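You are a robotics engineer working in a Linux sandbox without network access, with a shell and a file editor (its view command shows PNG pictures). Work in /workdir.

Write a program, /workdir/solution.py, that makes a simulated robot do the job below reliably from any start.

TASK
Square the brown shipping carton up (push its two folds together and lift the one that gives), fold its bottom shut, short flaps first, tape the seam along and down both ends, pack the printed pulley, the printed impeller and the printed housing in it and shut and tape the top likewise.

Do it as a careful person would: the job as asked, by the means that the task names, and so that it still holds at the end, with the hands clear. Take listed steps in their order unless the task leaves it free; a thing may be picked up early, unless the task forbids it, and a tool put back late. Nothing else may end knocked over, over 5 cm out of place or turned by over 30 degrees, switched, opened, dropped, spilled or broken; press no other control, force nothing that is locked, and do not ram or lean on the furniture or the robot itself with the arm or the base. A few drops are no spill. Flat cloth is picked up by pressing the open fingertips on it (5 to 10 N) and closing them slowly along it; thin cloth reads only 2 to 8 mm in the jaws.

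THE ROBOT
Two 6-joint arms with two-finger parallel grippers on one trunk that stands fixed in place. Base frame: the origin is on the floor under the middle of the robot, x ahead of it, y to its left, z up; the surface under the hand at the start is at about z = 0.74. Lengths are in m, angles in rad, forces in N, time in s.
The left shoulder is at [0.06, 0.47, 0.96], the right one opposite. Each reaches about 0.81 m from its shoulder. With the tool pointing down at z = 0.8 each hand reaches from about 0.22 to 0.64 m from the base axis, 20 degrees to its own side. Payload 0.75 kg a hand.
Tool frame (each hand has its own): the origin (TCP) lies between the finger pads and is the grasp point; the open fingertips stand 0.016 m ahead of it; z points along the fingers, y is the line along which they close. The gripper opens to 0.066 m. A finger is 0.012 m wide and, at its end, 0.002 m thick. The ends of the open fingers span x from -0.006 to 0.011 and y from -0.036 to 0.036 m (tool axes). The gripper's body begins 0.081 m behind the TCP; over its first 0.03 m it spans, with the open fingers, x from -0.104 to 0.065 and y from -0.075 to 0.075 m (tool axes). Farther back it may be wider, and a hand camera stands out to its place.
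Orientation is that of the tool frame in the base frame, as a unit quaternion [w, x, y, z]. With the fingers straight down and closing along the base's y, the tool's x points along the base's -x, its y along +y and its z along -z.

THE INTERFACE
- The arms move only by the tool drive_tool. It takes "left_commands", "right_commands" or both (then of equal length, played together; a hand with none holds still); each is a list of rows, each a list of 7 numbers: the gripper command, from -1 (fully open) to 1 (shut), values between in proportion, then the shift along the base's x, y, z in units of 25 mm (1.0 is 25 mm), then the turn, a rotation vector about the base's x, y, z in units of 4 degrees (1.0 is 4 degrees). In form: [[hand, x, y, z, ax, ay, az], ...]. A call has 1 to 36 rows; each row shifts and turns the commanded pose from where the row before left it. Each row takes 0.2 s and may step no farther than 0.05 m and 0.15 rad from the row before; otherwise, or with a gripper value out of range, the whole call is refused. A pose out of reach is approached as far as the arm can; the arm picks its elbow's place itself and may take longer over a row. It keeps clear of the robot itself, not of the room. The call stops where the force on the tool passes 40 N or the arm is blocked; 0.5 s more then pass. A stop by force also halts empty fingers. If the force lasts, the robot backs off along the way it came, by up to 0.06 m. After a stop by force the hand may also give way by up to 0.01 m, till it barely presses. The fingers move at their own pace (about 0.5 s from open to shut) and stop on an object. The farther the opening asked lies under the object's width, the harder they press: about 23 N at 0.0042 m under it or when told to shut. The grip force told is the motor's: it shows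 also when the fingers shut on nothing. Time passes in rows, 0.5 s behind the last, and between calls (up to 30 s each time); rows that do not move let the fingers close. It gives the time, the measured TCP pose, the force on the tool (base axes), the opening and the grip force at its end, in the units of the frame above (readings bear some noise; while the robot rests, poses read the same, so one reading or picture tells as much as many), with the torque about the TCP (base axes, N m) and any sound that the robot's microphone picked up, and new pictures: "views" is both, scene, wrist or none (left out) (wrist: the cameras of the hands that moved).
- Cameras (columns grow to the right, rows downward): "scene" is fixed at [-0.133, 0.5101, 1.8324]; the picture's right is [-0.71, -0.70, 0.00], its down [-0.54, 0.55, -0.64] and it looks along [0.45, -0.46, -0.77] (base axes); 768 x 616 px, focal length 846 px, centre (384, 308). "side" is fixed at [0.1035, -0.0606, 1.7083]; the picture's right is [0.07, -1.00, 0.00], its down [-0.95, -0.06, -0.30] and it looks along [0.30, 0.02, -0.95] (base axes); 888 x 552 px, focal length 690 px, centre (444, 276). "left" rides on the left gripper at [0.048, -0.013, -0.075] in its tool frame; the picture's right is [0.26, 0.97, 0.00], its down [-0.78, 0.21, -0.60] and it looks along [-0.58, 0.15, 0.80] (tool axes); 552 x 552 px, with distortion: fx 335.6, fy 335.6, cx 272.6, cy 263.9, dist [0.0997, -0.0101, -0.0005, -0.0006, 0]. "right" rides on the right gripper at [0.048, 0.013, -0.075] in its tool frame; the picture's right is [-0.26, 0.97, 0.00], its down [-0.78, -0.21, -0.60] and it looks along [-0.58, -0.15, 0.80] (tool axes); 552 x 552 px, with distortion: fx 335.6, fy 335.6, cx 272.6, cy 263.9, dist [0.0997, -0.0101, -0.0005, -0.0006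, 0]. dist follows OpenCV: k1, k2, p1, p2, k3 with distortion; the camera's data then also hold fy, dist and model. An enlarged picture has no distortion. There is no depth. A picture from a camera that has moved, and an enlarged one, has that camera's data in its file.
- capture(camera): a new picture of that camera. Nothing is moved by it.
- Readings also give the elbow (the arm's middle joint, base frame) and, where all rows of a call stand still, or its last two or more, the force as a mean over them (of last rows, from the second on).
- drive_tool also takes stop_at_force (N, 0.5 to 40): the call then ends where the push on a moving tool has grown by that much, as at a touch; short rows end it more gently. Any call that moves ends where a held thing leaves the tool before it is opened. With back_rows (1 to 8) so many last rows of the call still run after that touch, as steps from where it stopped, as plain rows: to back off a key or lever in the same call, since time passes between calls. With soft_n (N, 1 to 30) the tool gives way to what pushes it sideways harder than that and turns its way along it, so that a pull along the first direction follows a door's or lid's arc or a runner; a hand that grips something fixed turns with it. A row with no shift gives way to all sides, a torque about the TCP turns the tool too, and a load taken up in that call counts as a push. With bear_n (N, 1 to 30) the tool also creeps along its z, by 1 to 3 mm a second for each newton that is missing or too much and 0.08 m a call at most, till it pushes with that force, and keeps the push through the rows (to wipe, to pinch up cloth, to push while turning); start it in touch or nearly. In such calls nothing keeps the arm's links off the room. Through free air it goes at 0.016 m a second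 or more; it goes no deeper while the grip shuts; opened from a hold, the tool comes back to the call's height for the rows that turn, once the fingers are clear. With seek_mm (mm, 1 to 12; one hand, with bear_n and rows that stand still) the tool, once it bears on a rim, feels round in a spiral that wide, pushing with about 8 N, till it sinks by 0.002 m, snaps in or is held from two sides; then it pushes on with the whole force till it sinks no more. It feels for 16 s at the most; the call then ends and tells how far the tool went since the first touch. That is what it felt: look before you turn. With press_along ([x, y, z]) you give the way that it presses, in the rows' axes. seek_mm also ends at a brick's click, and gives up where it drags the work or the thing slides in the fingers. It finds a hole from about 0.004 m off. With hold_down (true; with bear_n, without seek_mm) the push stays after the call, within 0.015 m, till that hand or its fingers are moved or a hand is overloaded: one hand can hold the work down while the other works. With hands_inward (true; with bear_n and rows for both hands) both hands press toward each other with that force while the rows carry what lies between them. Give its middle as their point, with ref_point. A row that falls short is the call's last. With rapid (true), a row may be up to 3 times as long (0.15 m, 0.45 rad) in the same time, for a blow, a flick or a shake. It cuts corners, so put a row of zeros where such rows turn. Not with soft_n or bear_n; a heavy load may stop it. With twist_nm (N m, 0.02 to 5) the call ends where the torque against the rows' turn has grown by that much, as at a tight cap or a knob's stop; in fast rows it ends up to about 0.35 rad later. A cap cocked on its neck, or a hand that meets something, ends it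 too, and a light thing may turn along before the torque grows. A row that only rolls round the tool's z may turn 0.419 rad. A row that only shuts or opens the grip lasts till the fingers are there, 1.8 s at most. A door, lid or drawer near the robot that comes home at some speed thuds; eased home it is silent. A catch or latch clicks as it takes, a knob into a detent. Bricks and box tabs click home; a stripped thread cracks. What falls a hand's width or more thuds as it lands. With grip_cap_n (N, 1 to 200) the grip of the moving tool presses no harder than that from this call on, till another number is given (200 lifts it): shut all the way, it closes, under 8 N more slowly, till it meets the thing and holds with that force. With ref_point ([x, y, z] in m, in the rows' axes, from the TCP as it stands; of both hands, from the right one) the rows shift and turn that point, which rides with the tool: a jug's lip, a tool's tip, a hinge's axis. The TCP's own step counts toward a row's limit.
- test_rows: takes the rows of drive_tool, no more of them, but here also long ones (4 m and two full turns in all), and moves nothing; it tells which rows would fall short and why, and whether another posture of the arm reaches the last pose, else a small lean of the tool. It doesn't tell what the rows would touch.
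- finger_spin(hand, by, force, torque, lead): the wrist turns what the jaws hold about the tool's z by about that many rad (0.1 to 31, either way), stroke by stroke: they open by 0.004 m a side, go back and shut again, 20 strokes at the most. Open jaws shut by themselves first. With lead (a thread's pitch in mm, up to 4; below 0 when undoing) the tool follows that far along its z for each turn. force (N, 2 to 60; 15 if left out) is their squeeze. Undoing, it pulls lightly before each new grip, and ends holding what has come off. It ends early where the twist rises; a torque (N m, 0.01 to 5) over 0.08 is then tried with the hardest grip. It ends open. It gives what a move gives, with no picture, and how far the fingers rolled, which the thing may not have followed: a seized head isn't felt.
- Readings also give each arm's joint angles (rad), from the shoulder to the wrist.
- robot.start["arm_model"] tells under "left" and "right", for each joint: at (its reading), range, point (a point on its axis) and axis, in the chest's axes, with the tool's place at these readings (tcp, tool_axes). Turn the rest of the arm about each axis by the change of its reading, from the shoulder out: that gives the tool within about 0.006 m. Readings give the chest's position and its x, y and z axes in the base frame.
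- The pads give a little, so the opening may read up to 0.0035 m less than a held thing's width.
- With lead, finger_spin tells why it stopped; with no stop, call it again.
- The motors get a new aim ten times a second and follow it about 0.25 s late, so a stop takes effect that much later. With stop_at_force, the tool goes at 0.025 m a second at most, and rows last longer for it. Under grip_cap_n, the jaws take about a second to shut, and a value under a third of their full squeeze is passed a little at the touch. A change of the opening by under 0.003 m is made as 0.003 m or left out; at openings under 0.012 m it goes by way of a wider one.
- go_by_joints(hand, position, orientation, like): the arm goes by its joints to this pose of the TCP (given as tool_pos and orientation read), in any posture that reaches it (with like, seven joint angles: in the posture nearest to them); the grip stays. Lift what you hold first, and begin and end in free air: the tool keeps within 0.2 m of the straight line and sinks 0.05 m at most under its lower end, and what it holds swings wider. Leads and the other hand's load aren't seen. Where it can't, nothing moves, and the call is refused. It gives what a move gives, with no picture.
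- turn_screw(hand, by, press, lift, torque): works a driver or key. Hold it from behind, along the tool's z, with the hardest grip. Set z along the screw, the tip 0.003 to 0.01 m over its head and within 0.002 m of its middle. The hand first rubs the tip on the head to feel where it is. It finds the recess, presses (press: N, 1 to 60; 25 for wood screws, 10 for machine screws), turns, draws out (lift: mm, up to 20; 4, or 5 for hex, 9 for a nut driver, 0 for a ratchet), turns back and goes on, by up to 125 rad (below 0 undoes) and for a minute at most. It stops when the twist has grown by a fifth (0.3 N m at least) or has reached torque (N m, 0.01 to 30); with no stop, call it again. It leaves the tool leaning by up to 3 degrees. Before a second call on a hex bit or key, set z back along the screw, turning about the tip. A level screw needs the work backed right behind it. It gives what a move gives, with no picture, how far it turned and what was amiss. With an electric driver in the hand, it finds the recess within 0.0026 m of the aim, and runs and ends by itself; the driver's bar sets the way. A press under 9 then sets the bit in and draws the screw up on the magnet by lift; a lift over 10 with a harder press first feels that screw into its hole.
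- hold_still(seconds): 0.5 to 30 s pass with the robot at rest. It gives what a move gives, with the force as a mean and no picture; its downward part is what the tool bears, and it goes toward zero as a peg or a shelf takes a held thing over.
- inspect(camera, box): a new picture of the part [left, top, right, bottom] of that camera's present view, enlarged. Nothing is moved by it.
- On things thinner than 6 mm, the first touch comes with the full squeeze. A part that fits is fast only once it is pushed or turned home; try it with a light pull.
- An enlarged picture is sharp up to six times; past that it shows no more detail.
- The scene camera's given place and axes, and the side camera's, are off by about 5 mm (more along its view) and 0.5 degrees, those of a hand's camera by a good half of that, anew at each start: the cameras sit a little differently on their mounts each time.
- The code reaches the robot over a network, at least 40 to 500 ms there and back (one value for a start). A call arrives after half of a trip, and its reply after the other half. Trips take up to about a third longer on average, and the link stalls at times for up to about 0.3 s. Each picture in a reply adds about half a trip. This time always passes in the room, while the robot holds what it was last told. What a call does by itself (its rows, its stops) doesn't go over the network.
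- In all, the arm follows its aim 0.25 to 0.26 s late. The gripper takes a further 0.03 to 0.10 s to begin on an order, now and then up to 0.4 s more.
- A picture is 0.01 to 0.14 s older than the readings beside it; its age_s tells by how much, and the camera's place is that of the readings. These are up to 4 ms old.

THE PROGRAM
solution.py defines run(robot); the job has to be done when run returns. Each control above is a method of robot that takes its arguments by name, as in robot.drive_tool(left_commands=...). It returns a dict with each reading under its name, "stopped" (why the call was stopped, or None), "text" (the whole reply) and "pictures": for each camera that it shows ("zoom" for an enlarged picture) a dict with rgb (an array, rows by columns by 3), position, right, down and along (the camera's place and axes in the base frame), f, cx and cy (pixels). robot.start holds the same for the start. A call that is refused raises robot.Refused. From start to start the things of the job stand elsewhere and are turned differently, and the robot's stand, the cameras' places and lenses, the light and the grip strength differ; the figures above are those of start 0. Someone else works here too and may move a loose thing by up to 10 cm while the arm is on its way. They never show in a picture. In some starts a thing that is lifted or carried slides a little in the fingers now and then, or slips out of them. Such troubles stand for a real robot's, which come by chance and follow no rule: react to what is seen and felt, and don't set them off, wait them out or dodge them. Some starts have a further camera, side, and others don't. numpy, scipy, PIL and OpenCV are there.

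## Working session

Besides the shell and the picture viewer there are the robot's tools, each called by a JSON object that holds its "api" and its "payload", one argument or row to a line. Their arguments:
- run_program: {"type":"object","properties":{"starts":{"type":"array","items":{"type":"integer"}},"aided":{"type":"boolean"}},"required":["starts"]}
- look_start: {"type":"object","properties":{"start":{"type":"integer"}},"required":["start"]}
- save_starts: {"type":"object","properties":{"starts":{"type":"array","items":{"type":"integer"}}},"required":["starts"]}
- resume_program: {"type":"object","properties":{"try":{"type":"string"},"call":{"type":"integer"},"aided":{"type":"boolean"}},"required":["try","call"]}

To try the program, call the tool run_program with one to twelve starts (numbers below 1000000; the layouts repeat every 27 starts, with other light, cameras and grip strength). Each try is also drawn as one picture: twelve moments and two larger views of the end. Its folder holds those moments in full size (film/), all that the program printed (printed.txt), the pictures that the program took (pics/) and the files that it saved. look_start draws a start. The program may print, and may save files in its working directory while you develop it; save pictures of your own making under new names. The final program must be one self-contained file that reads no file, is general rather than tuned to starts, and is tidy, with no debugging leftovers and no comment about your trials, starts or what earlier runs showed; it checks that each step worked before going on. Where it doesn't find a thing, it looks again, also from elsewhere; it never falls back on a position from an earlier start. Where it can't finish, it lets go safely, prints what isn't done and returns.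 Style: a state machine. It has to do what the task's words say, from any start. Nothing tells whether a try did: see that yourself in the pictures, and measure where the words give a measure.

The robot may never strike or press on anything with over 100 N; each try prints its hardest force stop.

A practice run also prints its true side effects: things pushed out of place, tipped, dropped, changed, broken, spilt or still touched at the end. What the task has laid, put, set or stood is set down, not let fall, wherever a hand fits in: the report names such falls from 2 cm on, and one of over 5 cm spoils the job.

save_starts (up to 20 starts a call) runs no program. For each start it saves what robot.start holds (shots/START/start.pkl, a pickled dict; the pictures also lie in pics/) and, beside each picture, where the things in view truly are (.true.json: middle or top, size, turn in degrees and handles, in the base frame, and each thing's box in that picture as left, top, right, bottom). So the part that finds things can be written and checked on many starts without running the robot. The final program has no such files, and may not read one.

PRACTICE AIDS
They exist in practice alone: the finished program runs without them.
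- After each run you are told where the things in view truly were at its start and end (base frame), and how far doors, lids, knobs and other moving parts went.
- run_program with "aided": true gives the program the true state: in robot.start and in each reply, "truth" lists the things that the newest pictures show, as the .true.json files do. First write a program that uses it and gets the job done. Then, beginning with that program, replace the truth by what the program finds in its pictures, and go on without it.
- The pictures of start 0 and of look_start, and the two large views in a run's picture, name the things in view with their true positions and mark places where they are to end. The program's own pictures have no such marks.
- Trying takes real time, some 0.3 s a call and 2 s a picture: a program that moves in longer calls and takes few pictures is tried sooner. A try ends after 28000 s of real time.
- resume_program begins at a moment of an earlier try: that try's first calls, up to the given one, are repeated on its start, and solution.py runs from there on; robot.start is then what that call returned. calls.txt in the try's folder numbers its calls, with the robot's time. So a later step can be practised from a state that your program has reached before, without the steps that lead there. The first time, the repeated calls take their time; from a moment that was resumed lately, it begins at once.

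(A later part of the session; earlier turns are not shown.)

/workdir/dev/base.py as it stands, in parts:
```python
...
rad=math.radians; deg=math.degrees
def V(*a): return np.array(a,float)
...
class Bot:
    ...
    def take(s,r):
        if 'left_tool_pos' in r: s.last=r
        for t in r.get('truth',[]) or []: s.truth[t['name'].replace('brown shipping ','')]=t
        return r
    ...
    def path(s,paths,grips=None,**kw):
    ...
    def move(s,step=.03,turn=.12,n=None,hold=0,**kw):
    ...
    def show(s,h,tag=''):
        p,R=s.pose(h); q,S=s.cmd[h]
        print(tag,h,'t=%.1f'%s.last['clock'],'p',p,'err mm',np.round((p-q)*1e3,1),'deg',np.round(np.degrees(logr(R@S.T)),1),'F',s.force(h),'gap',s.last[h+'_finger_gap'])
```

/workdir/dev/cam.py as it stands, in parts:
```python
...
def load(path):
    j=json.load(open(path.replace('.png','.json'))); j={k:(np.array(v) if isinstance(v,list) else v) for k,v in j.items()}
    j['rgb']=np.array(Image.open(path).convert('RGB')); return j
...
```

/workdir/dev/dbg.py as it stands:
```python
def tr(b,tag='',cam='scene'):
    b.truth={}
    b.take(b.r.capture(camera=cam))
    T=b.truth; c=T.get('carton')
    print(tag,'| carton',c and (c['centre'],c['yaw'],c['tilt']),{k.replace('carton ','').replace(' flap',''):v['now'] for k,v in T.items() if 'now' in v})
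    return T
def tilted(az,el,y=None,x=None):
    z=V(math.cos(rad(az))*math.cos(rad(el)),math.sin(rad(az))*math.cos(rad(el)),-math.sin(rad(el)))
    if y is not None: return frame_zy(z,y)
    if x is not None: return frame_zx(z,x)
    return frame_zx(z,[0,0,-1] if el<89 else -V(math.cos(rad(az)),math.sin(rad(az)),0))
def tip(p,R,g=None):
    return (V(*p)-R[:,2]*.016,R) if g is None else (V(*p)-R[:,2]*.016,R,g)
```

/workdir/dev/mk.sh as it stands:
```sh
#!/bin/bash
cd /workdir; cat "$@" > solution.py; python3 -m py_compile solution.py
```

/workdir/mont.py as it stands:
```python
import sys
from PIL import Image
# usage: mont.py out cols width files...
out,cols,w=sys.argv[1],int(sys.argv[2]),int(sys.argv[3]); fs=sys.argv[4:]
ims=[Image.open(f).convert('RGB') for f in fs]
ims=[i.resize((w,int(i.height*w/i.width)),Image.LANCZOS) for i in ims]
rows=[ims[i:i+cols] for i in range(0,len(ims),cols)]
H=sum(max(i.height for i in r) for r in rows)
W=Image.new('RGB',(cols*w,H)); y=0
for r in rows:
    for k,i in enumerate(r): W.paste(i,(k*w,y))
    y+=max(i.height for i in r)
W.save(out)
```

```bash
cd /workdir; head -22 runs/005_start15/printed.txt | cut -c1-150; P=runs/005_start15/pics; python3 mont.py /tmp/m.png 3 560 $(ls $P/*_zoom.png) $(ls $P/*scene.png | tail -7 | head -5)
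```

```text
[ 0.37  -0.095  0.742]
 left t=4.8 p [0.3673 0.0444 0.7794] err mm [-2.7  1.4  5.5] deg [-0.1  1.3 -1. ] F [ 2.2 -2.6  2.8] gap 0.0659
 right t=4.8 p [ 0.3693 -0.3815  0.7845] err mm [-0.7  1.5 10.6] deg [0.9 1.3 0.9] F [2.6 0.8 4. ] gap 0.0659
0.75 left t=5.7 p [0.3663 0.0454 0.7666] err mm [-3.7  2.4  2.7] deg [ 0.1  1.7 -1. ] F [-2.1  1.2  3.5] gap 0.0659
0.75 right t=5.7 p [ 0.3693 -0.3825  0.7727] err mm [-0.7  0.5  8.8] deg [0.6 1.4 0.6] F [1.2 0.8 3.7] gap 0.0659
0.745 left t=6.6 p [0.3661 0.0459 0.761 ] err mm [-3.9  2.9  2.1] deg [ 0.2  1.8 -0.9] F [-1.9  2.1  4.2] gap 0.0659
0.745 right t=6.6 p [ 0.3691 -0.3827  0.768 ] err mm [-0.9  0.3  9.1] deg [0.7 1.4 0.5] F [1.  0.8 3.8] gap 0.0659
0.74 left t=7.5 p [0.3664 0.0462 0.7556] err mm [-3.6  3.2  1.7] deg [ 0.2  1.8 -0.8] F [-3.   3.1  4.1] gap 0.0659
0.74 right t=7.5 p [ 0.3688 -0.3824  0.7628] err mm [-1.2  0.6  8.9] deg [0.7 1.3 0.6] F [ 1.5 -0.1  5. ] gap 0.0659
0.735 left t=8.3 p [0.3667 0.0459 0.753 ] err mm [-3.3  2.9  4.1] deg [-0.   1.6 -0.9] F [-4.3  4.2  7.6] gap 0.0656
0.735 right t=8.3 p [ 0.3684 -0.3824  0.7578] err mm [-1.6  0.6  8.9] deg [0.7 1.4 0.5] F [-0.7 -0.2  6.3] gap 0.0659
down | carton ([0.37, -0.095, 0.742], -90.0, 0) {'left wall': 2.0, 'right bottom': -0.0, 'left top': 0.0, 'back wall': 178.0, 'left bottom': 0.0, 'bac
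 left t=10.6 p [0.3689 0.0292 0.7534] err mm [-1.1  9.2  0.5] deg [ 0.3  1.7 -0.4] F [-7.8 10.7  4. ] gap 0.0659
 right t=10.6 p [ 0.3679 -0.3587  0.7583] err mm [-2.1 -3.7  5.4] deg [0.5 1.6 0.3] F [-3.  -1.6  1.8] gap 0.0659
pushed | carton ([0.367, -0.085, 0.742], -88.0, 0) {'left wall': 2.0, 'right wall': 2.0, 'left top': 0.0, 'right bottom': -0.0, 'back wall': 178.0, 'l
 left t=13.4 p [0.3691 0.0294 0.7532] err mm [-0.9  9.4  0.3] deg [ 0.5  1.9 -0.5] F [-5.4 10.4  5.5] gap 0.0659
 right t=13.4 p [ 0.3708 -0.3554  0.7895] err mm [  0.8 -10.1   0.9] deg [ 0.1  1.9 -1. ] F [ 3.8 -6.3 -6.2] gap 0.0659
15 | carton ([0.367, -0.085, 0.75], -88.0, 4) {'left wall': 2.0, 'left top': 0.0, 'right bottom': -0.0, 'back wall': 178.0, 'left bottom': 0.0, 'front
 left t=16.1 p [0.3701 0.0316 0.7532] err mm [ 0.1 11.6  0.3] deg [ 0.8  1.9 -0.6] F [-3.8 11.4  8.3] gap 0.0659
 right t=16.1 p [ 0.3737 -0.3444  0.8409] err mm [  3.7 -28.3  -0.7] deg [-0.8  1.5 -2. ] F [ -1.5 -17.7  -3.2] gap 0.0659
40 | carton ([0.367, -0.082, 0.765], -89.0, 12) {'left wall': 2.0, 'left top': 0.0, 'right bottom': -0.0, 'back wall': 178.0, 'left bottom': 0.0, 'fro
 left t=18.6 p [0.3779 0.0379 0.7539] err mm [ 7.9 17.9  1. ] deg [0.8 1.8 0.1] F [-3.5 14.8  9.9] gap 0.0659
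```

View /tmp/m.png

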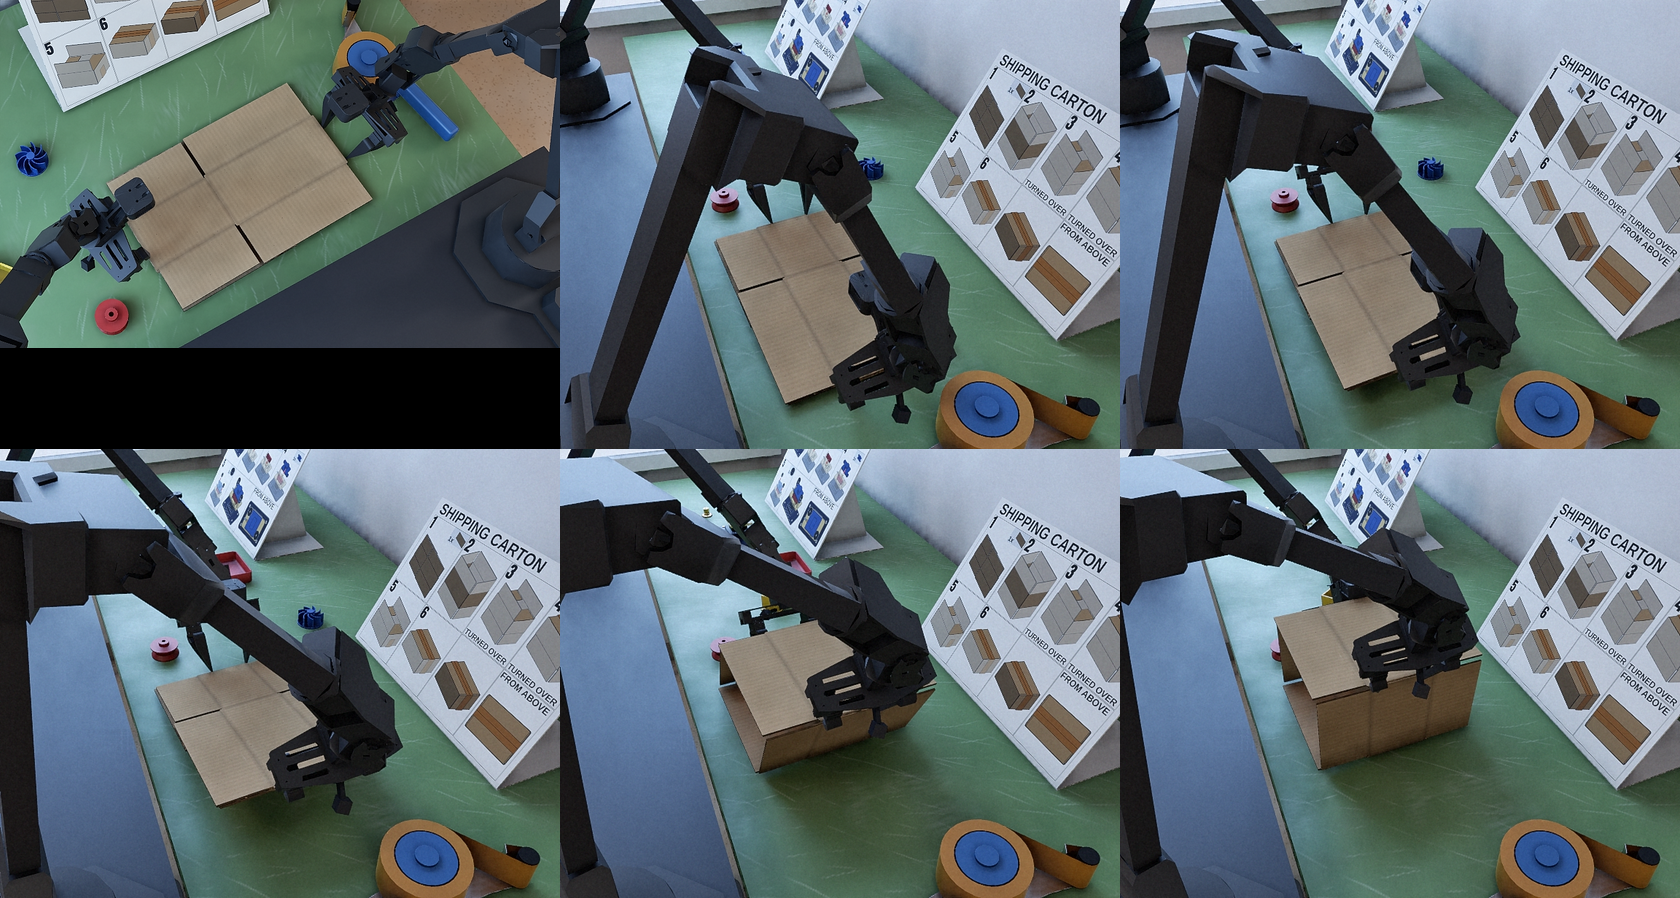

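```bash
cd /workdir; cat > dev/e2.py <<'E'
def run(robot):
    b=Bot(robot); T=b.truth; c=V(*T['carton']['centre'])
    RL=tilted(-90,45); RR=tilted(90,50)
    yl=c[1]+.11; yr=c[1]-.26; x=c[0]
    b.move(left=tip((x,yl+.02,.85),RL,-1),right=tip((x,yr-.02,.85),RR,-1))
    b.move(left=tip((x,yl+.02,.74),RL),right=tip((x,yr-.02,.735),RR))
    b.move(left=tip((x,yl-.008,.737),RL),right=tip((x,yr+.016,.737),RR),step=.005); b.show('left'); b.show('right')
    py=c[1]-.11
    def arc(a0,a1,r=.128):
        b.path({'right':[tip((x,py-r*math.cos(rad(a)),.739+r*math.sin(rad(a))),RR) for a in np.linspace(a0,a1,8)]})
    arc(2,40); tr(b,40)
    arc(40,70); T=tr(b,70)
    b.move(left=tip((x,yl+.25,.9),RL))
    T=tr(b,'left away'); py=T['carton']['centre'][1]-.11
    arc(70,100,.135); tr(b,100); b.show('right')
    arc(100,120,.135); tr(b,120); b.show('right')
    arc(120,60,.135); tr(b,'back')
E
dev/mk.sh dev/base.py dev/kin.py dev/dbg.py dev/e2.py
python3 - <<'E'
import pickle,numpy as np
np.set_printoptions(precision=2,suppress=True)
for s in range(27):
  st=pickle.load(open(f'/workdir/shots/{s}/start.pkl','rb')); P=st['pictures']
  o=[]
  for c in('scene','side'):
    p=P[c]; t=p['position']+p['along']*(.74-p['position'][2])/p['along'][2]
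    o+=[p['position'],t[:2],int(p['f']),p['rgb'].shape[:2]]
  print(s,*o)
E
```

```text
0 [-0.13  0.51  1.83] [ 0.51 -0.14] 846 (616, 768) [ 0.1  -0.06  1.71] [ 0.41 -0.04] 689 (552, 888)
1 [ 0.34 -0.71  1.4 ] [ 0.44 -0.01] 708 (616, 768) [0.11 0.17 1.71] [ 0.54 -0.05] 691 (552, 888)
2 [-0.14  0.41  1.38] [ 0.5  -0.17] 846 (616, 768) [ 0.06 -0.15  1.68] [ 0.42 -0.08] 682 (552, 888)
3 [-0.1   0.33  1.46] [ 0.49 -0.18] 846 (616, 768) [ 0.05 -0.08  2.05] [ 0.39 -0.05] 758 (552, 888)
4 [ 0.11 -0.73  1.37] [ 0.49 -0.01] 771 (616, 768) [ 0.04 -0.11  2.06] [ 0.41 -0.07] 758 (552, 888)
5 [0.   0.54 1.88] [ 0.42 -0.22] 846 (616, 768) [ 0.15 -0.14  1.73] [ 0.37 -0.13] 547 (552, 888)
6 [ 0.08 -0.85  1.35] [ 0.42 -0.12] 652 (616, 768) [ 0.17 -0.09  1.73] [ 0.43 -0.2 ] 546 (552, 888)
7 [-0.04  0.27  1.52] [ 0.41 -0.24] 846 (616, 768) [-0.11 -0.21  2.  ] [ 0.41 -0.11] 758 (552, 888)
8 [-0.09  0.25  1.45] [ 0.45 -0.27] 825 (616, 768) [ 0.1  -0.22  2.05] [ 0.39 -0.18] 758 (552, 888)
9 [0.09 0.37 1.54] [ 0.36 -0.16] 738 (616, 768) [-0.   -0.31  2.01] [ 0.42 -0.06] 758 (552, 888)
10 [ 0.33 -0.73  1.46] [ 0.43 -0.02] 677 (616, 768) [ 0.61 -0.13  1.75] [ 0.42 -0.06] 544 (552, 888)
11 [ 0.31 -0.7   1.49] [ 0.41 -0.03] 725 (616, 768) [ 0.1  -0.32  2.07] [ 0.41 -0.05] 758 (552, 888)
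12 [ 0.14 -0.71  1.45] [ 0.47 -0.02] 659 (616, 768) [ 0.27 -0.06  1.75] [ 0.42 -0.07] 593 (552, 888)
13 [ 0.15 -0.74  1.38] [ 0.46 -0.06] 777 (616, 768) [0.56 0.05 1.72] [ 0.45 -0.1 ] 584 (552, 888)
14 [ 0.29 -0.68  1.4 ] [0.49 0.03] 786 (616, 768) [0.2  0.09 1.71] [ 0.55 -0.02] 746 (552, 888)
15 [ 0.15 -0.76  1.36] [ 0.46 -0.03] 762 (616, 768) [-0.02  0.19  2.07] [ 0.5  -0.09] 758 (552, 888)
16 [0.24 0.45 1.52] [ 0.52 -0.07] 711 (616, 768) [ 0.67 -0.08  1.7 ] [ 0.34 -0.06] 663 (552, 888)
17 [ 0.27 -0.54  1.65] [ 0.57 -0.08] 723 (616, 768) [0.55 0.12 1.81] [ 0.57 -0.15] 468 (552, 888)
18 [0.68 0.2  1.57] [ 0.33 -0.24] 781 (616, 768) [ 0.04 -0.07  1.67] [ 0.42 -0.14] 686 (552, 888)
19 [0.74 0.4  1.57] [ 0.43 -0.08] 740 (616, 768) [-0.06  0.13  2.02] [ 0.51 -0.05] 758 (552, 888)
20 [0.75 0.36 1.48] [ 0.37 -0.19] 751 (616, 768) [-0.1  -0.03  2.02] [ 0.46 -0.14] 758 (552, 888)
21 [-0.14  0.49  1.38] [ 0.46 -0.04] 815 (616, 768) [0.17 0.09 1.71] [0.41 0.09] 698 (552, 888)
22 [-0.02 -1.01  1.78] [ 0.38 -0.19] 846 (616, 768) [ 0.08 -0.32  1.76] [ 0.37 -0.23] 586 (552, 888)
23 [0.78 0.26 1.55] [ 0.34 -0.23] 809 (616, 768) [ 0.18 -0.11  1.72] [ 0.46 -0.14] 755 (552, 888)
24 [ 0.01 -0.98  1.74] [ 0.51 -0.13] 846 (616, 768) [ 0.28 -0.17  1.81] [ 0.45 -0.21] 584 (552, 888)
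25 [0.63 0.55 1.35] [ 0.33 -0.24] 797 (616, 768) [ 0.18 -0.04  1.72] [ 0.39 -0.13] 689 (552, 888)
26 [ 0.29 -0.72  1.47] [ 0.43 -0.12] 832 (616, 768) [-0.03 -0.15  2.01] [ 0.45 -0.12] 758 (552, 888)
```

{"api": "run_program", "payload": {
  "starts": [15],
  "aided": true
}}

```text
start 15: the program ran to its end; ended at 24 s after 15 calls; force stops 0; side effects: none; picture: runs/006_start15/film.png
truly, at the start (base frame, m): brown shipping carton middle [0.37, -0.095, 0.742], turned -90.0 degrees; printed pulley middle [0.282, 0.121, 0.755], turned -2.0 degrees; brown shipping carton inside top [0.325, -0.095, 0.818], turned -90.0 degrees; printed impeller middle [0.585, 0.117, 0.754], turned 124.0 degrees; printed housing middle [0.429, 0.256, 0.757], turned -140.0 degrees; brown shipping carton left wall middle [0.37, -0.06, 0.748], turned to 2.0 degrees (shut 90.0, open 0.0); brown shipping carton left bottom flap middle [0.285, -0.06, 0.748], turned to 0.0 degrees (shut 90.0, open 0.0); brown shipping carton front bottom flap middle [0.281, -0.095, 0.742], turned to 0.0 degrees (shut 90.0, open 0.0); brown shipping carton back wall middle [0.37, -0.245, 0.751], turned to 178.0 degrees (shut 90.0, open 0.0); brown shipping carton back bottom flap middle [0.281, -0.245, 0.751], turned to 0.0 degrees (shut 90.0, open 0.0); brown shipping carton left top flap middle [0.455, -0.06, 0.748], turned to 0.0 degrees (shut 90.0, open 0.0); brown shipping carton front top flap middle [0.459, -0.095, 0.742], turned to 0.0 degrees (shut 90.0, open 0.0); brown shipping carton right wall middle [0.37, -0.28, 0.744], turned to 2.0 degrees (shut 90.0, open 0.0); brown shipping carton back top flap middle [0.459, -0.245, 0.751], turned to 0.0 degrees (shut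 90.0, open 0.0); brown shipping carton right bottom flap middle [0.285, -0.28, 0.744], turned to -0.0 degrees (shut 90.0, open 0.0); brown shipping carton right top flap middle [0.455, -0.28, 0.744], turned to -0.0 degrees (shut 90.0, open 0.0)
truly, at the end (base frame, m): brown shipping carton middle [0.36, -0.085, 0.742], turned -92.0 degrees; printed pulley middle [0.282, 0.121, 0.755], turned -2.0 degrees; brown shipping carton inside top [0.315, -0.083, 0.818], turned -92.0 degrees; printed impeller middle [0.585, 0.117, 0.754], turned 124.0 degrees; printed housing middle [0.429, 0.256, 0.757], turned -140.0 degrees; brown shipping carton back wall middle [0.355, -0.234, 0.751], turned to 178.0 degrees (shut 90.0, open 0.0); brown shipping carton right wall middle [0.354, -0.27, 0.744], turned to 2.0 degrees (shut 90.0, open 0.0); brown shipping carton right top flap middle [0.439, -0.272, 0.744], turned to -0.1 degrees (shut 90.0, open 0.0); brown shipping carton back top flap middle [0.444, -0.237, 0.751], turned to 0.3 degrees (shut 90.0, open 0.0); brown shipping carton right bottom flap middle [0.27, -0.267, 0.744], turned to 0.1 degrees (shut 90.0, open 0.0); brown shipping carton back bottom flap middle [0.267, -0.232, 0.751], turned to 0.3 degrees (shut 90.0, open 0.0); red scrap tray middle [0.49, 0.38, 0.754], turned -90.0 degrees; brown shipping carton front top flap middle [0.449, -0.087, 0.742], turned to -0.0 degrees (shut 90.0, open 0.0); brown shipping carton front bottom flap middle [0.271, -0.082, 0.742], turned to 0.0 degrees (shut 90.0, open 0.0); brown shipping carton left wall middle [0.361, -0.049, 0.748], turned to 2.0 degrees (shut 90.0, open 0.0); blue tape gun middle [0.426, -0.496, 0.769], turned 5.0 degrees
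truly, parts that move: brown shipping carton left wall turns from 90 (shut) to 0 (open) degrees: 2 at the start, 2 to 2 on the way, 2 at the end; brown shipping carton left bottom flap turns from 90 (shut) to 0 (open) degrees: 0 at the start, 0 to 0.1 on the way, 0.1 at the end; brown shipping carton front bottom flap turns from 90 (shut) to 0 (open) degrees: 0 at the start, 0 to 0 on the way, 0 at the end; brown shipping carton back wall turns from 90 (shut) to 0 (open) degrees: 178 at the start, 178 to 178 on the way, 178 at the end; brown shipping carton back bottom flap turns from 90 (shut) to 0 (open) degrees: 0 at the start, 0 to 0.3 on the way, 0.3 at the end; brown shipping carton left top flap turns from 90 (shut) to 0 (open) degrees: 0 at the start, 0 to 0.1 on the way, 0.1 at the end; brown shipping carton front top flap turns from 90 (shut) to 0 (open) degrees: 0 at the start, 0 to 0 on the way, -0 at the end; brown shipping carton right wall turns from 90 (shut) to 0 (open) degrees: 2 at the start, 2 to 2 on the way, 2 at the end
 left t=7.6 p [0.3797 0.0326 0.7529] err mm [ 9.7 14.3  4.6] deg [0.  1.2 0.6] F [-7.  14.1 11.2] gap 0.0659
 right t=7.6 p [ 0.376  -0.3671  0.758 ] err mm [  6.  -17.8   8.7] deg [ 0.6  0.2 -1.7] F [  0.1 -13.   12.4] gap 0.0659
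40 | carton ([0.36, -0.084, 0.742], -92.0, 0) {'left wall': 2.0, 'right wall': 2.0, 'left top': 0.1, 'back wall': 178.0, 'right top': -0.1, 'right bottom': 0.1, 'front top': -0.0, 'back top': 0.3, 'left bottom': 0.1, 'back bottom': 0.3, 'front bottom': -0.0}
70 | carton ([0.36, -0.084, 0.742], -92.0, 0) {'left wall': 2.0, 'left top': 0.1, 'back wall': 178.0, 'right wall': 2.0, 'front top': -0.0, 'back top': 0.3, 'right top': -0.1, 'left bottom': 0.1, 'back bottom': 0.3, 'right bottom': 0.1, 'front bottom': -0.0}
left away | carton ([0.36, -0.085, 0.742], -92.0, 0) {'back wall': 178.0, 'right wall': 2.0, 'back top': 0.3, 'right top': -0.1, 'back bottom': 0.3, 'right bottom': 0.1, 'front top': -0.0, 'front bottom': 0.0, 'left wall': 2.0, 'left top': 0.1}
100 | carton ([0.36, -0.085, 0.742], -92.0, 0) {'back wall': 178.0, 'back top': 0.3, 'right wall': 2.0, 'back bottom': 0.3, 'right top': -0.1, 'right bottom': 0.1, 'front top': -0.0, 'left wall': 2.0, 'front bottom': 0.0, 'left top': 0.1, 'left bottom': 0.1}
 right t=18.2 p [ 0.3662 -0.1864  0.8869] err mm [-3.8 -4.6  2.7] deg [0.1 1.5 0.8] F [-7.2 -3.3  1.1] gap 0.0659
120 | carton ([0.36, -0.085, 0.742], -92.0, 0) {'back wall': 178.0, 'left wall': 2.0, 'front top': -0.0, 'back top': 0.3, 'front bottom': 0.0, 'left top': 0.1, 'right wall': 2.0, 'back bottom': 0.3, 'left bottom': 0.1, 'right top': -0.1, 'right bottom': 0.1}
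 right t=20.9 p [ 0.3664 -0.1433  0.8699] err mm [-3.6 -5.5  1.7] deg [0.  1.5 0.7] F [-6.6 -5.2  2.3] gap 0.0659
back | carton ([0.36, -0.085, 0.742], -92.0, 0) {'back wall': 178.0, 'right wall': 2.0, 'right top': -0.1, 'back top': 0.3, 'right bottom': 0.1, 'back bottom': 0.3, 'front top': -0.0, 'front bottom': 0.0, 'left wall': 2.0}
```

```bash
cd /workdir; cat runs/005_start15/calls.txt | tail -8; cat > dev/e3.py <<'E'
def run(robot):
    b=Bot(robot); b.grip={'left':-1,'right':-1}
    T=tr(b,'begin'); c=V(*T['carton']['centre']); x=c[0]; py=c[1]-.11
    b.move(left=(b.cmd['left'][0]+V(0,.2,.2),b.cmd['left'][1]))
    RR=tilted(90,45)
    def arc(a0,a1,r=.128):
        b.path({'right':[tip((x,py-r*math.cos(rad(a)),.742+r*math.sin(rad(a))),RR) for a in np.linspace(a0,a1,8)]})
    b.move(right=tip((x,-.33,.80),RR))
    arc(25,90,.135); tr(b,90); b.show('right')
    arc(90,115,.135); T=tr(b,115); b.show('right')
    b.move(right=(b.cmd['right'][0]+V(0,-.03,.1),RR)); T=tr(b,'rel')
E
dev/mk.sh dev/base.py dev/kin.py dev/dbg.py dev/e3.py
```

```text
15 18.6 s drive_tool
16 18.8 s capture
17 21.2 s drive_tool
18 21.4 s capture
19 24.4 s drive_tool
20 24.6 s capture
21 35.4 s hold_still
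22 35.6 s capture
```

{"api": "resume_program", "payload": {
  "try": "005_start15",
  "call": 22,
  "aided": true
}}

```text
start 15: the program ran to its end; ended at 47 s after 9 calls; force stops 0; side effects: none; picture: runs/007_start15/film.png
truly, at the start (base frame, m): brown shipping carton middle [0.37, -0.095, 0.742], turned -90.0 degrees; printed pulley middle [0.282, 0.121, 0.755], turned -2.0 degrees; brown shipping carton inside top [0.325, -0.095, 0.818], turned -90.0 degrees; printed impeller middle [0.585, 0.117, 0.754], turned 124.0 degrees; printed housing middle [0.429, 0.256, 0.757], turned -140.0 degrees; brown shipping carton left wall middle [0.37, -0.06, 0.748], turned to 2.0 degrees (shut 90.0, open 0.0); brown shipping carton left bottom flap middle [0.285, -0.06, 0.748], turned to 0.0 degrees (shut 90.0, open 0.0); brown shipping carton front bottom flap middle [0.281, -0.095, 0.742], turned to 0.0 degrees (shut 90.0, open 0.0); brown shipping carton back wall middle [0.37, -0.245, 0.751], turned to 178.0 degrees (shut 90.0, open 0.0); brown shipping carton back bottom flap middle [0.281, -0.245, 0.751], turned to 0.0 degrees (shut 90.0, open 0.0); brown shipping carton left top flap middle [0.455, -0.06, 0.748], turned to 0.0 degrees (shut 90.0, open 0.0); brown shipping carton front top flap middle [0.459, -0.095, 0.742], turned to 0.0 degrees (shut 90.0, open 0.0); brown shipping carton right wall middle [0.37, -0.28, 0.744], turned to 2.0 degrees (shut 90.0, open 0.0); brown shipping carton back top flap middle [0.459, -0.245, 0.751], turned to 0.0 degrees (shut 90.0, open 0.0); brown shipping carton right bottom flap middle [0.285, -0.28, 0.744], turned to -0.0 degrees (shut 90.0, open 0.0); brown shipping carton right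 top flap middle [0.455, -0.28, 0.744], turned to -0.0 degrees (shut 90.0, open 0.0)
truly, at the end (base frame, m): brown shipping carton middle [0.376, -0.091, 0.742], turned -87.0 degrees; printed pulley middle [0.282, 0.121, 0.755], turned -2.0 degrees; brown shipping carton inside top [0.331, -0.093, 0.818], turned -87.0 degrees; printed impeller middle [0.585, 0.117, 0.754], turned 124.0 degrees; printed housing middle [0.429, 0.256, 0.757], turned -140.0 degrees; brown shipping carton back wall middle [0.382, -0.232, 0.797], turned to 160.0 degrees (shut 90.0, open 0.0); brown shipping carton back bottom flap middle [0.294, -0.236, 0.797], turned to 0.0 degrees (shut 90.0, open 0.0); brown shipping carton back top flap middle [0.471, -0.228, 0.797], turned to 0.0 degrees (shut 90.0, open 0.0); brown shipping carton right wall middle [0.384, -0.272, 0.768], turned to 20.0 degrees (shut 90.0, open 0.0); brown shipping carton right bottom flap middle [0.3, -0.276, 0.768], turned to -0.0 degrees (shut 90.0, open 0.0); brown shipping carton right top flap middle [0.469, -0.268, 0.768], turned to -0.0 degrees (shut 90.0, open 0.0); brown shipping carton left wall middle [0.374, -0.051, 0.771], turned to 20.0 degrees (shut 90.0, open 0.0); brown shipping carton left bottom flap middle [0.289, -0.055, 0.771], turned to 0.0 degrees (shut 90.0, open 0.0); brown shipping carton left top flap middle [0.458, -0.047, 0.771], turned to 0.0 degrees (shut 90.0, open 0.0); brown shipping carton front bottom flap middle [0.287, -0.096, 0.742], turned to 0.1 degrees (shut 90.0, open 0.0); brown shipping carton front top flap middle [0.464, -0.087, 0.742], turned to 0.2 degrees (shut 90.0, open 0.0)
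truly, parts that move: brown shipping carton left wall turns from 90 (shut) to 0 (open) degrees: 2 at the start, 2 to 82.8 on the way, 20 at the end; brown shipping carton left bottom flap turns from 90 (shut) to 0 (open) degrees: 0 at the start, 0 to 0 on the way, 0 at the end; brown shipping carton front bottom flap turns from 90 (shut) to 0 (open) degrees: 0 at the start, 0 to 0.1 on the way, 0.1 at the end; brown shipping carton back wall turns from 90 (shut) to 0 (open) degrees: 178 at the start, 97.2 to 178 on the way, 160 at the end; brown shipping carton back bottom flap turns from 90 (shut) to 0 (open) degrees: 0 at the start, 0 to 0 on the way, 0 at the end; brown shipping carton left top flap turns from 90 (shut) to 0 (open) degrees: 0 at the start, 0 to 0 on the way, 0 at the end; brown shipping carton front top flap turns from 90 (shut) to 0 (open) degrees: 0 at the start, 0 to 0.2 on the way, 0.2 at the end; brown shipping carton right wall turns from 90 (shut) to 0 (open) degrees: 2 at the start, 2 to 82.8 on the way, 20 at the end
begin | carton ([0.376, -0.092, 0.742], -87.0, 0) {'left wall': 29.6, 'left top': 0.0, 'back wall': 150.4, 'left bottom': 0.0, 'right wall': 29.6, 'back bottom': 0.0, 'front top': 0.2, 'right bottom': -0.0, 'front bottom': 0.1, 'back top': 0.0, 'right top': -0.0}
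90 | carton ([0.376, -0.091, 0.742], -87.0, 0) {'back wall': 160.0, 'back bottom': 0.0, 'right wall': 20.0, 'back top': 0.0, 'right bottom': -0.0, 'right top': -0.0, 'left wall': 20.0, 'front bottom': 0.1, 'front top': 0.2, 'left bottom': 0.0, 'left top': 0.0}
 right t=42.5 p [ 0.3734 -0.2164  0.8879] err mm [-2.6 -3.1 -0.4] deg [-0.3 -0.4  0. ] F [-5.4 -2.8  0.1] gap 0.0659
115 | carton ([0.376, -0.091, 0.742], -87.0, 0) {'back wall': 160.0, 'back bottom': 0.0, 'back top': 0.0, 'left wall': 20.0, 'right wall': 20.0, 'left bottom': 0.0, 'front bottom': 0.1, 'right bottom': -0.0, 'left top': 0.0, 'front top': 0.2, 'right top': -0.0}
 right t=45.1 p [ 0.3741 -0.1615  0.8764] err mm [-1.9 -5.2  0.7] deg [-0.4 -0.6 -0.1] F [-6.2 -5.   1.5] gap 0.0659
rel | carton ([0.376, -0.091, 0.742], -87.0, 0) {'back wall': 160.0, 'back bottom': 0.0, 'back top': 0.0, 'right wall': 20.0, 'right bottom': -0.0, 'right top': -0.0, 'left wall': 20.0, 'left bottom': 0.0, 'left top': 0.0, 'front bottom': 0.1, 'front top': 0.2}
```

```bash
cd /workdir; cat >> dev/dbg.py <<'E'
def fing(p,R,s,g=-1,half=.034):
    # pose that puts the tip of finger s (+1/-1 along tool y) at p
    return (V(*p)-R[:,2]*.016-R[:,1]*s*half,R,g)
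def tr(b,tag='',cam='scene'):
    b.truth={}
    b.take(b.r.capture(camera=cam))
    T=b.truth; c=T.get('carton')
    print(tag,'| C',c and (c['centre'],c['yaw'],c['tilt']),' '.join(sorted(''.join(w[0] for w in k.split()[1:3])+'=%g'%v['now'] for k,v in T.items() if 'now' in v and abs(v['now'])>.5)))
    return T
E
cat > dev/e3.py <<'E'
def run(robot):
    b=Bot(robot); b.grip={'left':-1,'right':-1}
    T=tr(b,'begin'); c=V(*T['carton']['centre']); x=c[0]; py=c[1]-.11
    b.move(left=(b.cmd['left'][0]+V(0,.2,.2),b.cmd['left'][1]))
    RR=tilted(90,50,x=[-1,0,0])
    def arc(a0,a1,r=.128):
        b.path({'right':[fing((x,py-r*math.cos(rad(a)),.742+r*math.sin(rad(a))),RR,-1) for a in np.linspace(a0,a1,8)]})
    b.move(right=fing((x,-.36,.90),RR,-1))
    b.move(right=fing((x,-.35,.79),RR,-1))
    arc(22,60,.135); tr(b,60); b.show('right')
    arc(60,90,.135); tr(b,90); b.show('right')
    arc(90,115,.135); T=tr(b,115); b.show('right')
    b.move(right=(b.cmd['right'][0]+V(0,-.03,.1),RR)); T=tr(b,'rel')
E
dev/mk.sh dev/base.py dev/kin.py dev/dbg.py dev/e3.py
```

```text
(no output)
```

{"api": "resume_program", "payload": {
  "try": "005_start15",
  "call": 22,
  "aided": true
}}

```text
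start 15: the program ran to its end; ended at 53 s after 12 calls; force stops 0; side effects: none; picture: runs/008_start15/film.png
truly, at the start (base frame, m): brown shipping carton middle [0.37, -0.095, 0.742], turned -90.0 degrees; printed pulley middle [0.282, 0.121, 0.755], turned -2.0 degrees; brown shipping carton inside top [0.325, -0.095, 0.818], turned -90.0 degrees; printed impeller middle [0.585, 0.117, 0.754], turned 124.0 degrees; printed housing middle [0.429, 0.256, 0.757], turned -140.0 degrees; brown shipping carton left wall middle [0.37, -0.06, 0.748], turned to 2.0 degrees (shut 90.0, open 0.0); brown shipping carton left bottom flap middle [0.285, -0.06, 0.748], turned to 0.0 degrees (shut 90.0, open 0.0); brown shipping carton front bottom flap middle [0.281, -0.095, 0.742], turned to 0.0 degrees (shut 90.0, open 0.0); brown shipping carton back wall middle [0.37, -0.245, 0.751], turned to 178.0 degrees (shut 90.0, open 0.0); brown shipping carton back bottom flap middle [0.281, -0.245, 0.751], turned to 0.0 degrees (shut 90.0, open 0.0); brown shipping carton left top flap middle [0.455, -0.06, 0.748], turned to 0.0 degrees (shut 90.0, open 0.0); brown shipping carton front top flap middle [0.459, -0.095, 0.742], turned to 0.0 degrees (shut 90.0, open 0.0); brown shipping carton right wall middle [0.37, -0.28, 0.744], turned to 2.0 degrees (shut 90.0, open 0.0); brown shipping carton back top flap middle [0.459, -0.245, 0.751], turned to 0.0 degrees (shut 90.0, open 0.0); brown shipping carton right bottom flap middle [0.285, -0.28, 0.744], turned to -0.0 degrees (shut 90.0, open 0.0); brown shipping carton right top flap middle [0.455, -0.28, 0.744], turned to -0.0 degrees (shut 90.0, open 0.0)
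truly, at the end (base frame, m): brown shipping carton middle [0.372, 0.053, 0.742], turned -85.0 degrees; printed pulley middle [0.276, 0.185, 0.755], turned -7.0 degrees; brown shipping carton inside top [0.327, 0.05, 0.818], turned -85.0 degrees; printed impeller middle [0.585, 0.117, 0.754], turned 124.0 degrees; printed housing middle [0.429, 0.256, 0.757], turned -140.0 degrees; brown shipping carton back wall middle [0.382, -0.082, 0.809], turned to 155.2 degrees (shut 90.0, open 0.0); brown shipping carton back bottom flap middle [0.294, -0.089, 0.809], turned to 0.0 degrees (shut 90.0, open 0.0); brown shipping carton right wall middle [0.386, -0.125, 0.773], turned to 24.8 degrees (shut 90.0, open 0.0); brown shipping carton back top flap middle [0.471, -0.075, 0.809], turned to 0.0 degrees (shut 90.0, open 0.0); brown shipping carton left wall middle [0.368, 0.096, 0.777], turned to 24.8 degrees (shut 90.0, open 0.0); brown shipping carton right bottom flap middle [0.301, -0.132, 0.773], turned to -0.1 degrees (shut 90.0, open 0.0); brown shipping carton left top flap middle [0.453, 0.103, 0.777], turned to 0.0 degrees (shut 90.0, open 0.0); brown shipping carton right top flap middle [0.471, -0.118, 0.773], turned to -0.1 degrees (shut 90.0, open 0.0); brown shipping carton left bottom flap middle [0.284, 0.089, 0.777], turned to 0.0 degrees (shut 90.0, open 0.0); brown shipping carton front top flap middle [0.46, 0.06, 0.742], turned to 0.2 degrees (shut 90.0, open 0.0); red scrap tray middle [0.49, 0.38, 0.754], turned -90.0 degrees
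truly, parts that move: brown shipping carton left wall turns from 90 (shut) to 0 (open) degrees: 2 at the start, 2 to 37.2 on the way, 24.8 at the end; brown shipping carton left bottom flap turns from 90 (shut) to 0 (open) degrees: 0 at the start, 0 to 0 on the way, 0 at the end; brown shipping carton front bottom flap turns from 90 (shut) to 0 (open) degrees: 0 at the start, 0 to 0.1 on the way, 0.1 at the end; brown shipping carton back wall turns from 90 (shut) to 0 (open) degrees: 178 at the start, 142.8 to 178 on the way, 155.2 at the end; brown shipping carton back bottom flap turns from 90 (shut) to 0 (open) degrees: 0 at the start, 0 to 0 on the way, 0 at the end; brown shipping carton left top flap turns from 90 (shut) to 0 (open) degrees: 0 at the start, 0 to 0 on the way, 0 at the end; brown shipping carton front top flap turns from 90 (shut) to 0 (open) degrees: 0 at the start, 0 to 0.2 on the way, 0.2 at the end; brown shipping carton right wall turns from 90 (shut) to 0 (open) degrees: 2 at the start, 2 to 37.2 on the way, 24.8 at the end
begin | C ([0.376, -0.092, 0.742], -87.0, 0) bw=150.4 lw=29.6 rw=29.6
60 | C ([0.375, -0.061, 0.755], -88.0, 7) bw=144.7 lw=35.3 rw=35.3
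 right t=46.0 p [ 0.3717 -0.2578  0.8884] err mm [-4.3 -4.1 -4.6] deg [-1.9  0.9  0.1] F [-0.2 -0.6 -5.7] gap 0.0659
90 | C ([0.376, -0.004, 0.762], -87.0, 11) bw=143.6 lw=36.4 rw=36.4
 right t=48.6 p [ 0.3742 -0.1906  0.9128] err mm [-1.8 -4.4  1.7] deg [-1.9  0.1  0.1] F [-7.5 -4.3 -0.3] gap 0.0659
115 | C ([0.372, 0.056, 0.756], -85.0, 8) bw=142.8 lw=37.2 rw=37.2
 right t=51.2 p [ 0.3749 -0.1356  0.8974] err mm [-1.1 -6.4 -1.1] deg [-2.3 -0.1  0.3] F [-6.9 -5.8  1.3] gap 0.0659
rel | C ([0.372, 0.053, 0.742], -85.0, 0) bw=155.2 lw=24.8 rw=24.8
```

```bash
cd /workdir; cat > dev/e2.py <<'E'
def run(robot):
    b=Bot(robot); T=b.truth; c=V(*T['carton']['centre'])
    RL=tilted(-90,45); RR=lambda e:tilted(90,e,x=[-1,0,0])
    yl=c[1]+.11; yr=c[1]-.26; x=c[0]
    b.move(left=tip((x,yl+.02,.85),RL,-1),right=fing((x,yr-.02,.85),RR(62),-1))
    b.move(left=tip((x,yl+.02,.742),RL),right=fing((x,yr-.02,.733),RR(62),-1)); b.show('left'); b.show('right')
    b.move(left=tip((x,yl-.006,.742),RL),right=fing((x,yr+.014,.737),RR(62),-1),step=.005); b.show('left'); b.show('right')
    py=c[1]-.11
    def pose(a,sq,dz):
        e=62+18*min(1,a/70)
        return fing((x,py-.152*math.cos(rad(a))+sq,.743+.152*math.sin(rad(a))+dz),RR(e),-1)
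    def arc(a0,a1,s0,s1,d0,d1): b.path({'right':[pose(a0+(a1-a0)*t,s0+(s1-s0)*t,d0+(d1-d0)*t) for t in np.linspace(0,1,9)[1:]]})
    arc(2,15,.014,.022,-.011,-.012); tr(b,15); b.show('right')
    arc(15,45,.022,.012,-.012,-.018); tr(b,45); b.show('right')
    arc(45,80,.012,.006,-.018,-.026); tr(b,80); b.show('right'); b.show('left')
    b.move(left=tip((x,yl+.25,.9),RL))
    T=tr(b,'left away')
    arc(80,92,.006,.006,-.026,-.026); tr(b,92); b.show('right')
    arc(92,125,.006,.006,-.026,-.026); tr(b,125); b.show('right')
    arc(125,70,.006,0,-.026,-.02); tr(b,'back')
    b.move(right=(b.cmd['right'][0]+V(0,-.12,.05),RR(70)),step=.01); tr(b,'rel')
E
dev/mk.sh dev/base.py dev/kin.py dev/dbg.py dev/e2.py
```

```text
(no output)
```

{"api": "run_program", "payload": {
  "starts": [15],
  "aided": true
}}

```text
start 15: the program crashed; ended at 18 s after 12 calls; force stops 0; side effects: none; picture: runs/009_start15/film.png
truly, at the start (base frame, m): brown shipping carton middle [0.37, -0.095, 0.742], turned -90.0 degrees; printed pulley middle [0.282, 0.121, 0.755], turned -2.0 degrees; brown shipping carton inside top [0.325, -0.095, 0.818], turned -90.0 degrees; printed impeller middle [0.585, 0.117, 0.754], turned 124.0 degrees; printed housing middle [0.429, 0.256, 0.757], turned -140.0 degrees; brown shipping carton left wall middle [0.37, -0.06, 0.748], turned to 2.0 degrees (shut 90.0, open 0.0); brown shipping carton left bottom flap middle [0.285, -0.06, 0.748], turned to 0.0 degrees (shut 90.0, open 0.0); brown shipping carton front bottom flap middle [0.281, -0.095, 0.742], turned to 0.0 degrees (shut 90.0, open 0.0); brown shipping carton back wall middle [0.37, -0.245, 0.751], turned to 178.0 degrees (shut 90.0, open 0.0); brown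 shipping carton back bottom flap middle [0.281, -0.245, 0.751], turned to 0.0 degrees (shut 90.0, open 0.0); brown shipping carton left top flap middle [0.455, -0.06, 0.748], turned to 0.0 degrees (shut 90.0, open 0.0); brown shipping carton front top flap middle [0.459, -0.095, 0.742], turned to 0.0 degrees (shut 90.0, open 0.0); brown shipping carton right wall middle [0.37, -0.28, 0.744], turned to 2.0 degrees (shut 90.0, open 0.0); brown shipping carton back top flap middle [0.459, -0.245, 0.751], turned to 0.0 degrees (shut 90.0, open 0.0); brown shipping carton right bottom flap middle [0.285, -0.28, 0.744], turned to -0.0 degrees (shut 90.0, open 0.0); brown shipping carton right top flap middle [0.455, -0.28, 0.744], turned to -0.0 degrees (shut 90.0, open 0.0)
truly, at the end (base frame, m): brown shipping carton middle [0.384, -0.065, 0.742], turned -87.0 degrees; printed pulley middle [0.282, 0.121, 0.755], turned -2.0 degrees; brown shipping carton inside top [0.339, -0.068, 0.818], turned -87.0 degrees; printed impeller middle [0.585, 0.117, 0.754], turned 124.0 degrees; printed housing middle [0.429, 0.256, 0.757], turned -140.0 degrees; brown shipping carton right wall middle [0.394, -0.25, 0.744], turned to 2.0 degrees (shut 90.0, open 0.0); brown shipping carton back wall middle [0.392, -0.215, 0.751], turned to 178.0 degrees (shut 90.0, open 0.0); brown shipping carton right bottom flap middle [0.309, -0.255, 0.744], turned to 0.0 degrees (shut 90.0, open 0.0); brown shipping carton right top flap middle [0.479, -0.245, 0.744], turned to 0.0 degrees (shut 90.0, open 0.0); brown shipping carton back bottom flap middle [0.303, -0.22, 0.751], turned to 0.4 degrees (shut 90.0, open 0.0); brown shipping carton back top flap middle [0.481, -0.21, 0.751],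 turned to 0.4 degrees (shut 90.0, open 0.0); red scrap tray middle [0.49, 0.38, 0.754], turned -90.0 degrees; blue tape gun middle [0.424, -0.485, 0.769], turned 8.0 degrees; brown shipping carton front bottom flap middle [0.295, -0.07, 0.742], turned to 0.0 degrees (shut 90.0, open 0.0); brown shipping carton front top flap middle [0.472, -0.06, 0.742], turned to 0.0 degrees (shut 90.0, open 0.0); brown shipping carton left wall middle [0.382, -0.03, 0.748], turned to 2.0 degrees (shut 90.0, open 0.0)
truly, parts that move: brown shipping carton left wall turns from 90 (shut) to 0 (open) degrees: 2 at the start, 2 to 2 on the way, 2 at the end; brown shipping carton left bottom flap turns from 90 (shut) to 0 (open) degrees: 0 at the start, 0 to 0 on the way, 0 at the end; brown shipping carton front bottom flap turns from 90 (shut) to 0 (open) degrees: 0 at the start, 0 to 0 on the way, 0 at the end; brown shipping carton back wall turns from 90 (shut) to 0 (open) degrees: 178 at the start, 178 to 178 on the way, 178 at the end; brown shipping carton back bottom flap turns from 90 (shut) to 0 (open) degrees: 0 at the start, 0 to 0.4 on the way, 0.4 at the end; brown shipping carton left top flap turns from 90 (shut) to 0 (open) degrees: 0 at the start, 0 to 0 on the way, 0 at the end; brown shipping carton front top flap turns from 90 (shut) to 0 (open) degrees: 0 at the start, 0 to 0 on the way, 0 at the end; brown shipping carton right wall turns from 90 (shut) to 0 (open) degrees: 2 at the start, 2 to 2 on the way, 2 at the end
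 left t=5.2 p [0.3628 0.0522 0.7547] err mm [-7.2  5.9  1.4] deg [ 0.5  1.7 -1.2] F [-4.9  5.   4.6] gap 0.0659
 right t=5.2 p [ 0.3684 -0.3512  0.772 ] err mm [-1.6  1.3  8.9] deg [ 1.  -0.3 -0.2] F [1.4 1.  4.2] gap 0.0659
 left t=7.2 p [0.3675 0.0292 0.7532] err mm [-2.5  8.9 -0.1] deg [ 0.5  1.5 -0.7] F [-7.3  9.4  5.9] gap 0.0659
 right t=7.2 p [ 0.3645 -0.3236  0.7714] err mm [-5.5 -5.1  4.3] deg [ 0.7  0.2 -0.5] F [-5.7 -3.4  2.6] gap 0.0659
15 | C ([0.372, -0.085, 0.75], -90.0, 4) bw=178 lw=2 rw=2
 right t=9.5 p [ 0.367  -0.3196  0.796 ] err mm [ -3.  -14.3  -2.8] deg [ 0.1  0.9 -2. ] F [-0.6 -9.2 -5.8] gap 0.0659
45 | C ([0.375, -0.081, 0.768], -89.0, 14) bw=178 lw=2 rw=2
 right t=12.1 p [ 0.3751 -0.3032  0.8533] err mm [  5.1 -30.8  -4.1] deg [-0.8  0.8 -2.9] F [ -0.3 -17.4  -2.9] gap 0.0662
STOP stopped in row 8 (right hand): the arm was blocked (hand on something outside); the commanded pose is now the measured one
80 | C ([0.387, -0.07, 0.778], -87.0, 19) bw=178 lw=2 rw=2
 right t=14.5 p [ 0.396  -0.2826  0.8819] err mm [0. 0. 0.] deg [0. 0. 0.] F [ 7.2  4.6 -1.6] gap 0.0659
 left t=14.5 p [0.3779 0.0385 0.7528] err mm [ 7.9 18.2 -0.5] deg [ 0.6  1.4 -0.1] F [-1.9  4.7  4.7] gap 0.0659
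left away | C ([0.384, -0.065, 0.742], -87.0, 0) bw=178 lw=2 rw=2
Traceback (most recent call last):
  File "solution.py", line 136, in run
    arc(80,92,.006,.006,-.026,-.026); tr(b,92); b.show('right')
    ~~~^^^^^^^^^^^^^^^^^^^^^^^^^^^^^
  File "solution.py", line 130, in arc
    def arc(a0,a1,s0,s1,d0,d1): b.path({'right':[pose(a0+(a1-a0)*t,s0+(s1-s0)*t,d0+(d1-d0)*t) for t in np.linspace(0,1,9)[1:]]})
                                ~~~~~~^^^^^^^^^^^^^^^^^^^^^^^^^^^^^^^^^^^^^^^^^^^^^^^^^^^^^^^^^^^^^^^^^^^^^^^^^^^^^^^^^^^^^^^^^^
  File "solution.py", line 49, in path
    r=s.take(s.r.drive_tool(**args,**k2))
             ~~~~~~~~~~~~~~^^^^^^^^^^^^^
Refused: row 1 steps farther than a row can; nothing moved
```

```bash
cd /workdir
cat > dev/e3.py <<'E'
def run(robot):
    b=Bot(robot); b.grip={'left':-1,'right':-1}
    T=tr(b,'begin'); c=V(*T['carton']['centre']); x=c[0]; py=c[1]-.11; yl=c[1]+.11
    RL=tilted(-90,42); RR=lambda e:tilted(90,e,x=[-1,0,0])
    b.move(left=tip((x-.005,yl+.02,.76),RL),right=fing((x,-.36,.90),RR(60),-1))
    b.move(left=tip((x-.005,yl,.74),RL),right=fing((x,-.35,.79),RR(60),-1))
    def pose(a,sq,dz):
        e=60+20*min(1,(a-20)/55)
        return fing((x,py-.152*math.cos(rad(a))+sq,.743+.152*math.sin(rad(a))+dz),RR(e),-1)
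    def arc(a0,a1,s0,s1,d0,d1): b.path({'right':[pose(a0+(a1-a0)*t,s0+(s1-s0)*t,d0+(d1-d0)*t) for t in np.linspace(0,1,9)[1:]]})
    arc(22,50,0,.012,-.012,-.018); tr(b,50); b.show('right')
    arc(50,80,.012,.012,-.018,-.03); tr(b,80); b.show('right'); b.show('left')
    b.move(left=tip((x,yl+.25,.9),RL))
    T=tr(b,'left away')
    arc(80,92,.012,.012,-.03,-.03); tr(b,92); b.show('right')
    arc(92,130,.012,.012,-.03,-.03); tr(b,125); b.show('right')
    arc(130,70,.012,0,-.03,-.02); tr(b,'back')
    b.move(right=(b.cmd['right'][0]+V(0,-.12,.05),RR(70)),step=.01); tr(b,'rel')
E
dev/mk.sh dev/base.py dev/kin.py dev/dbg.py dev/e3.py
```

```text
(no output)
```

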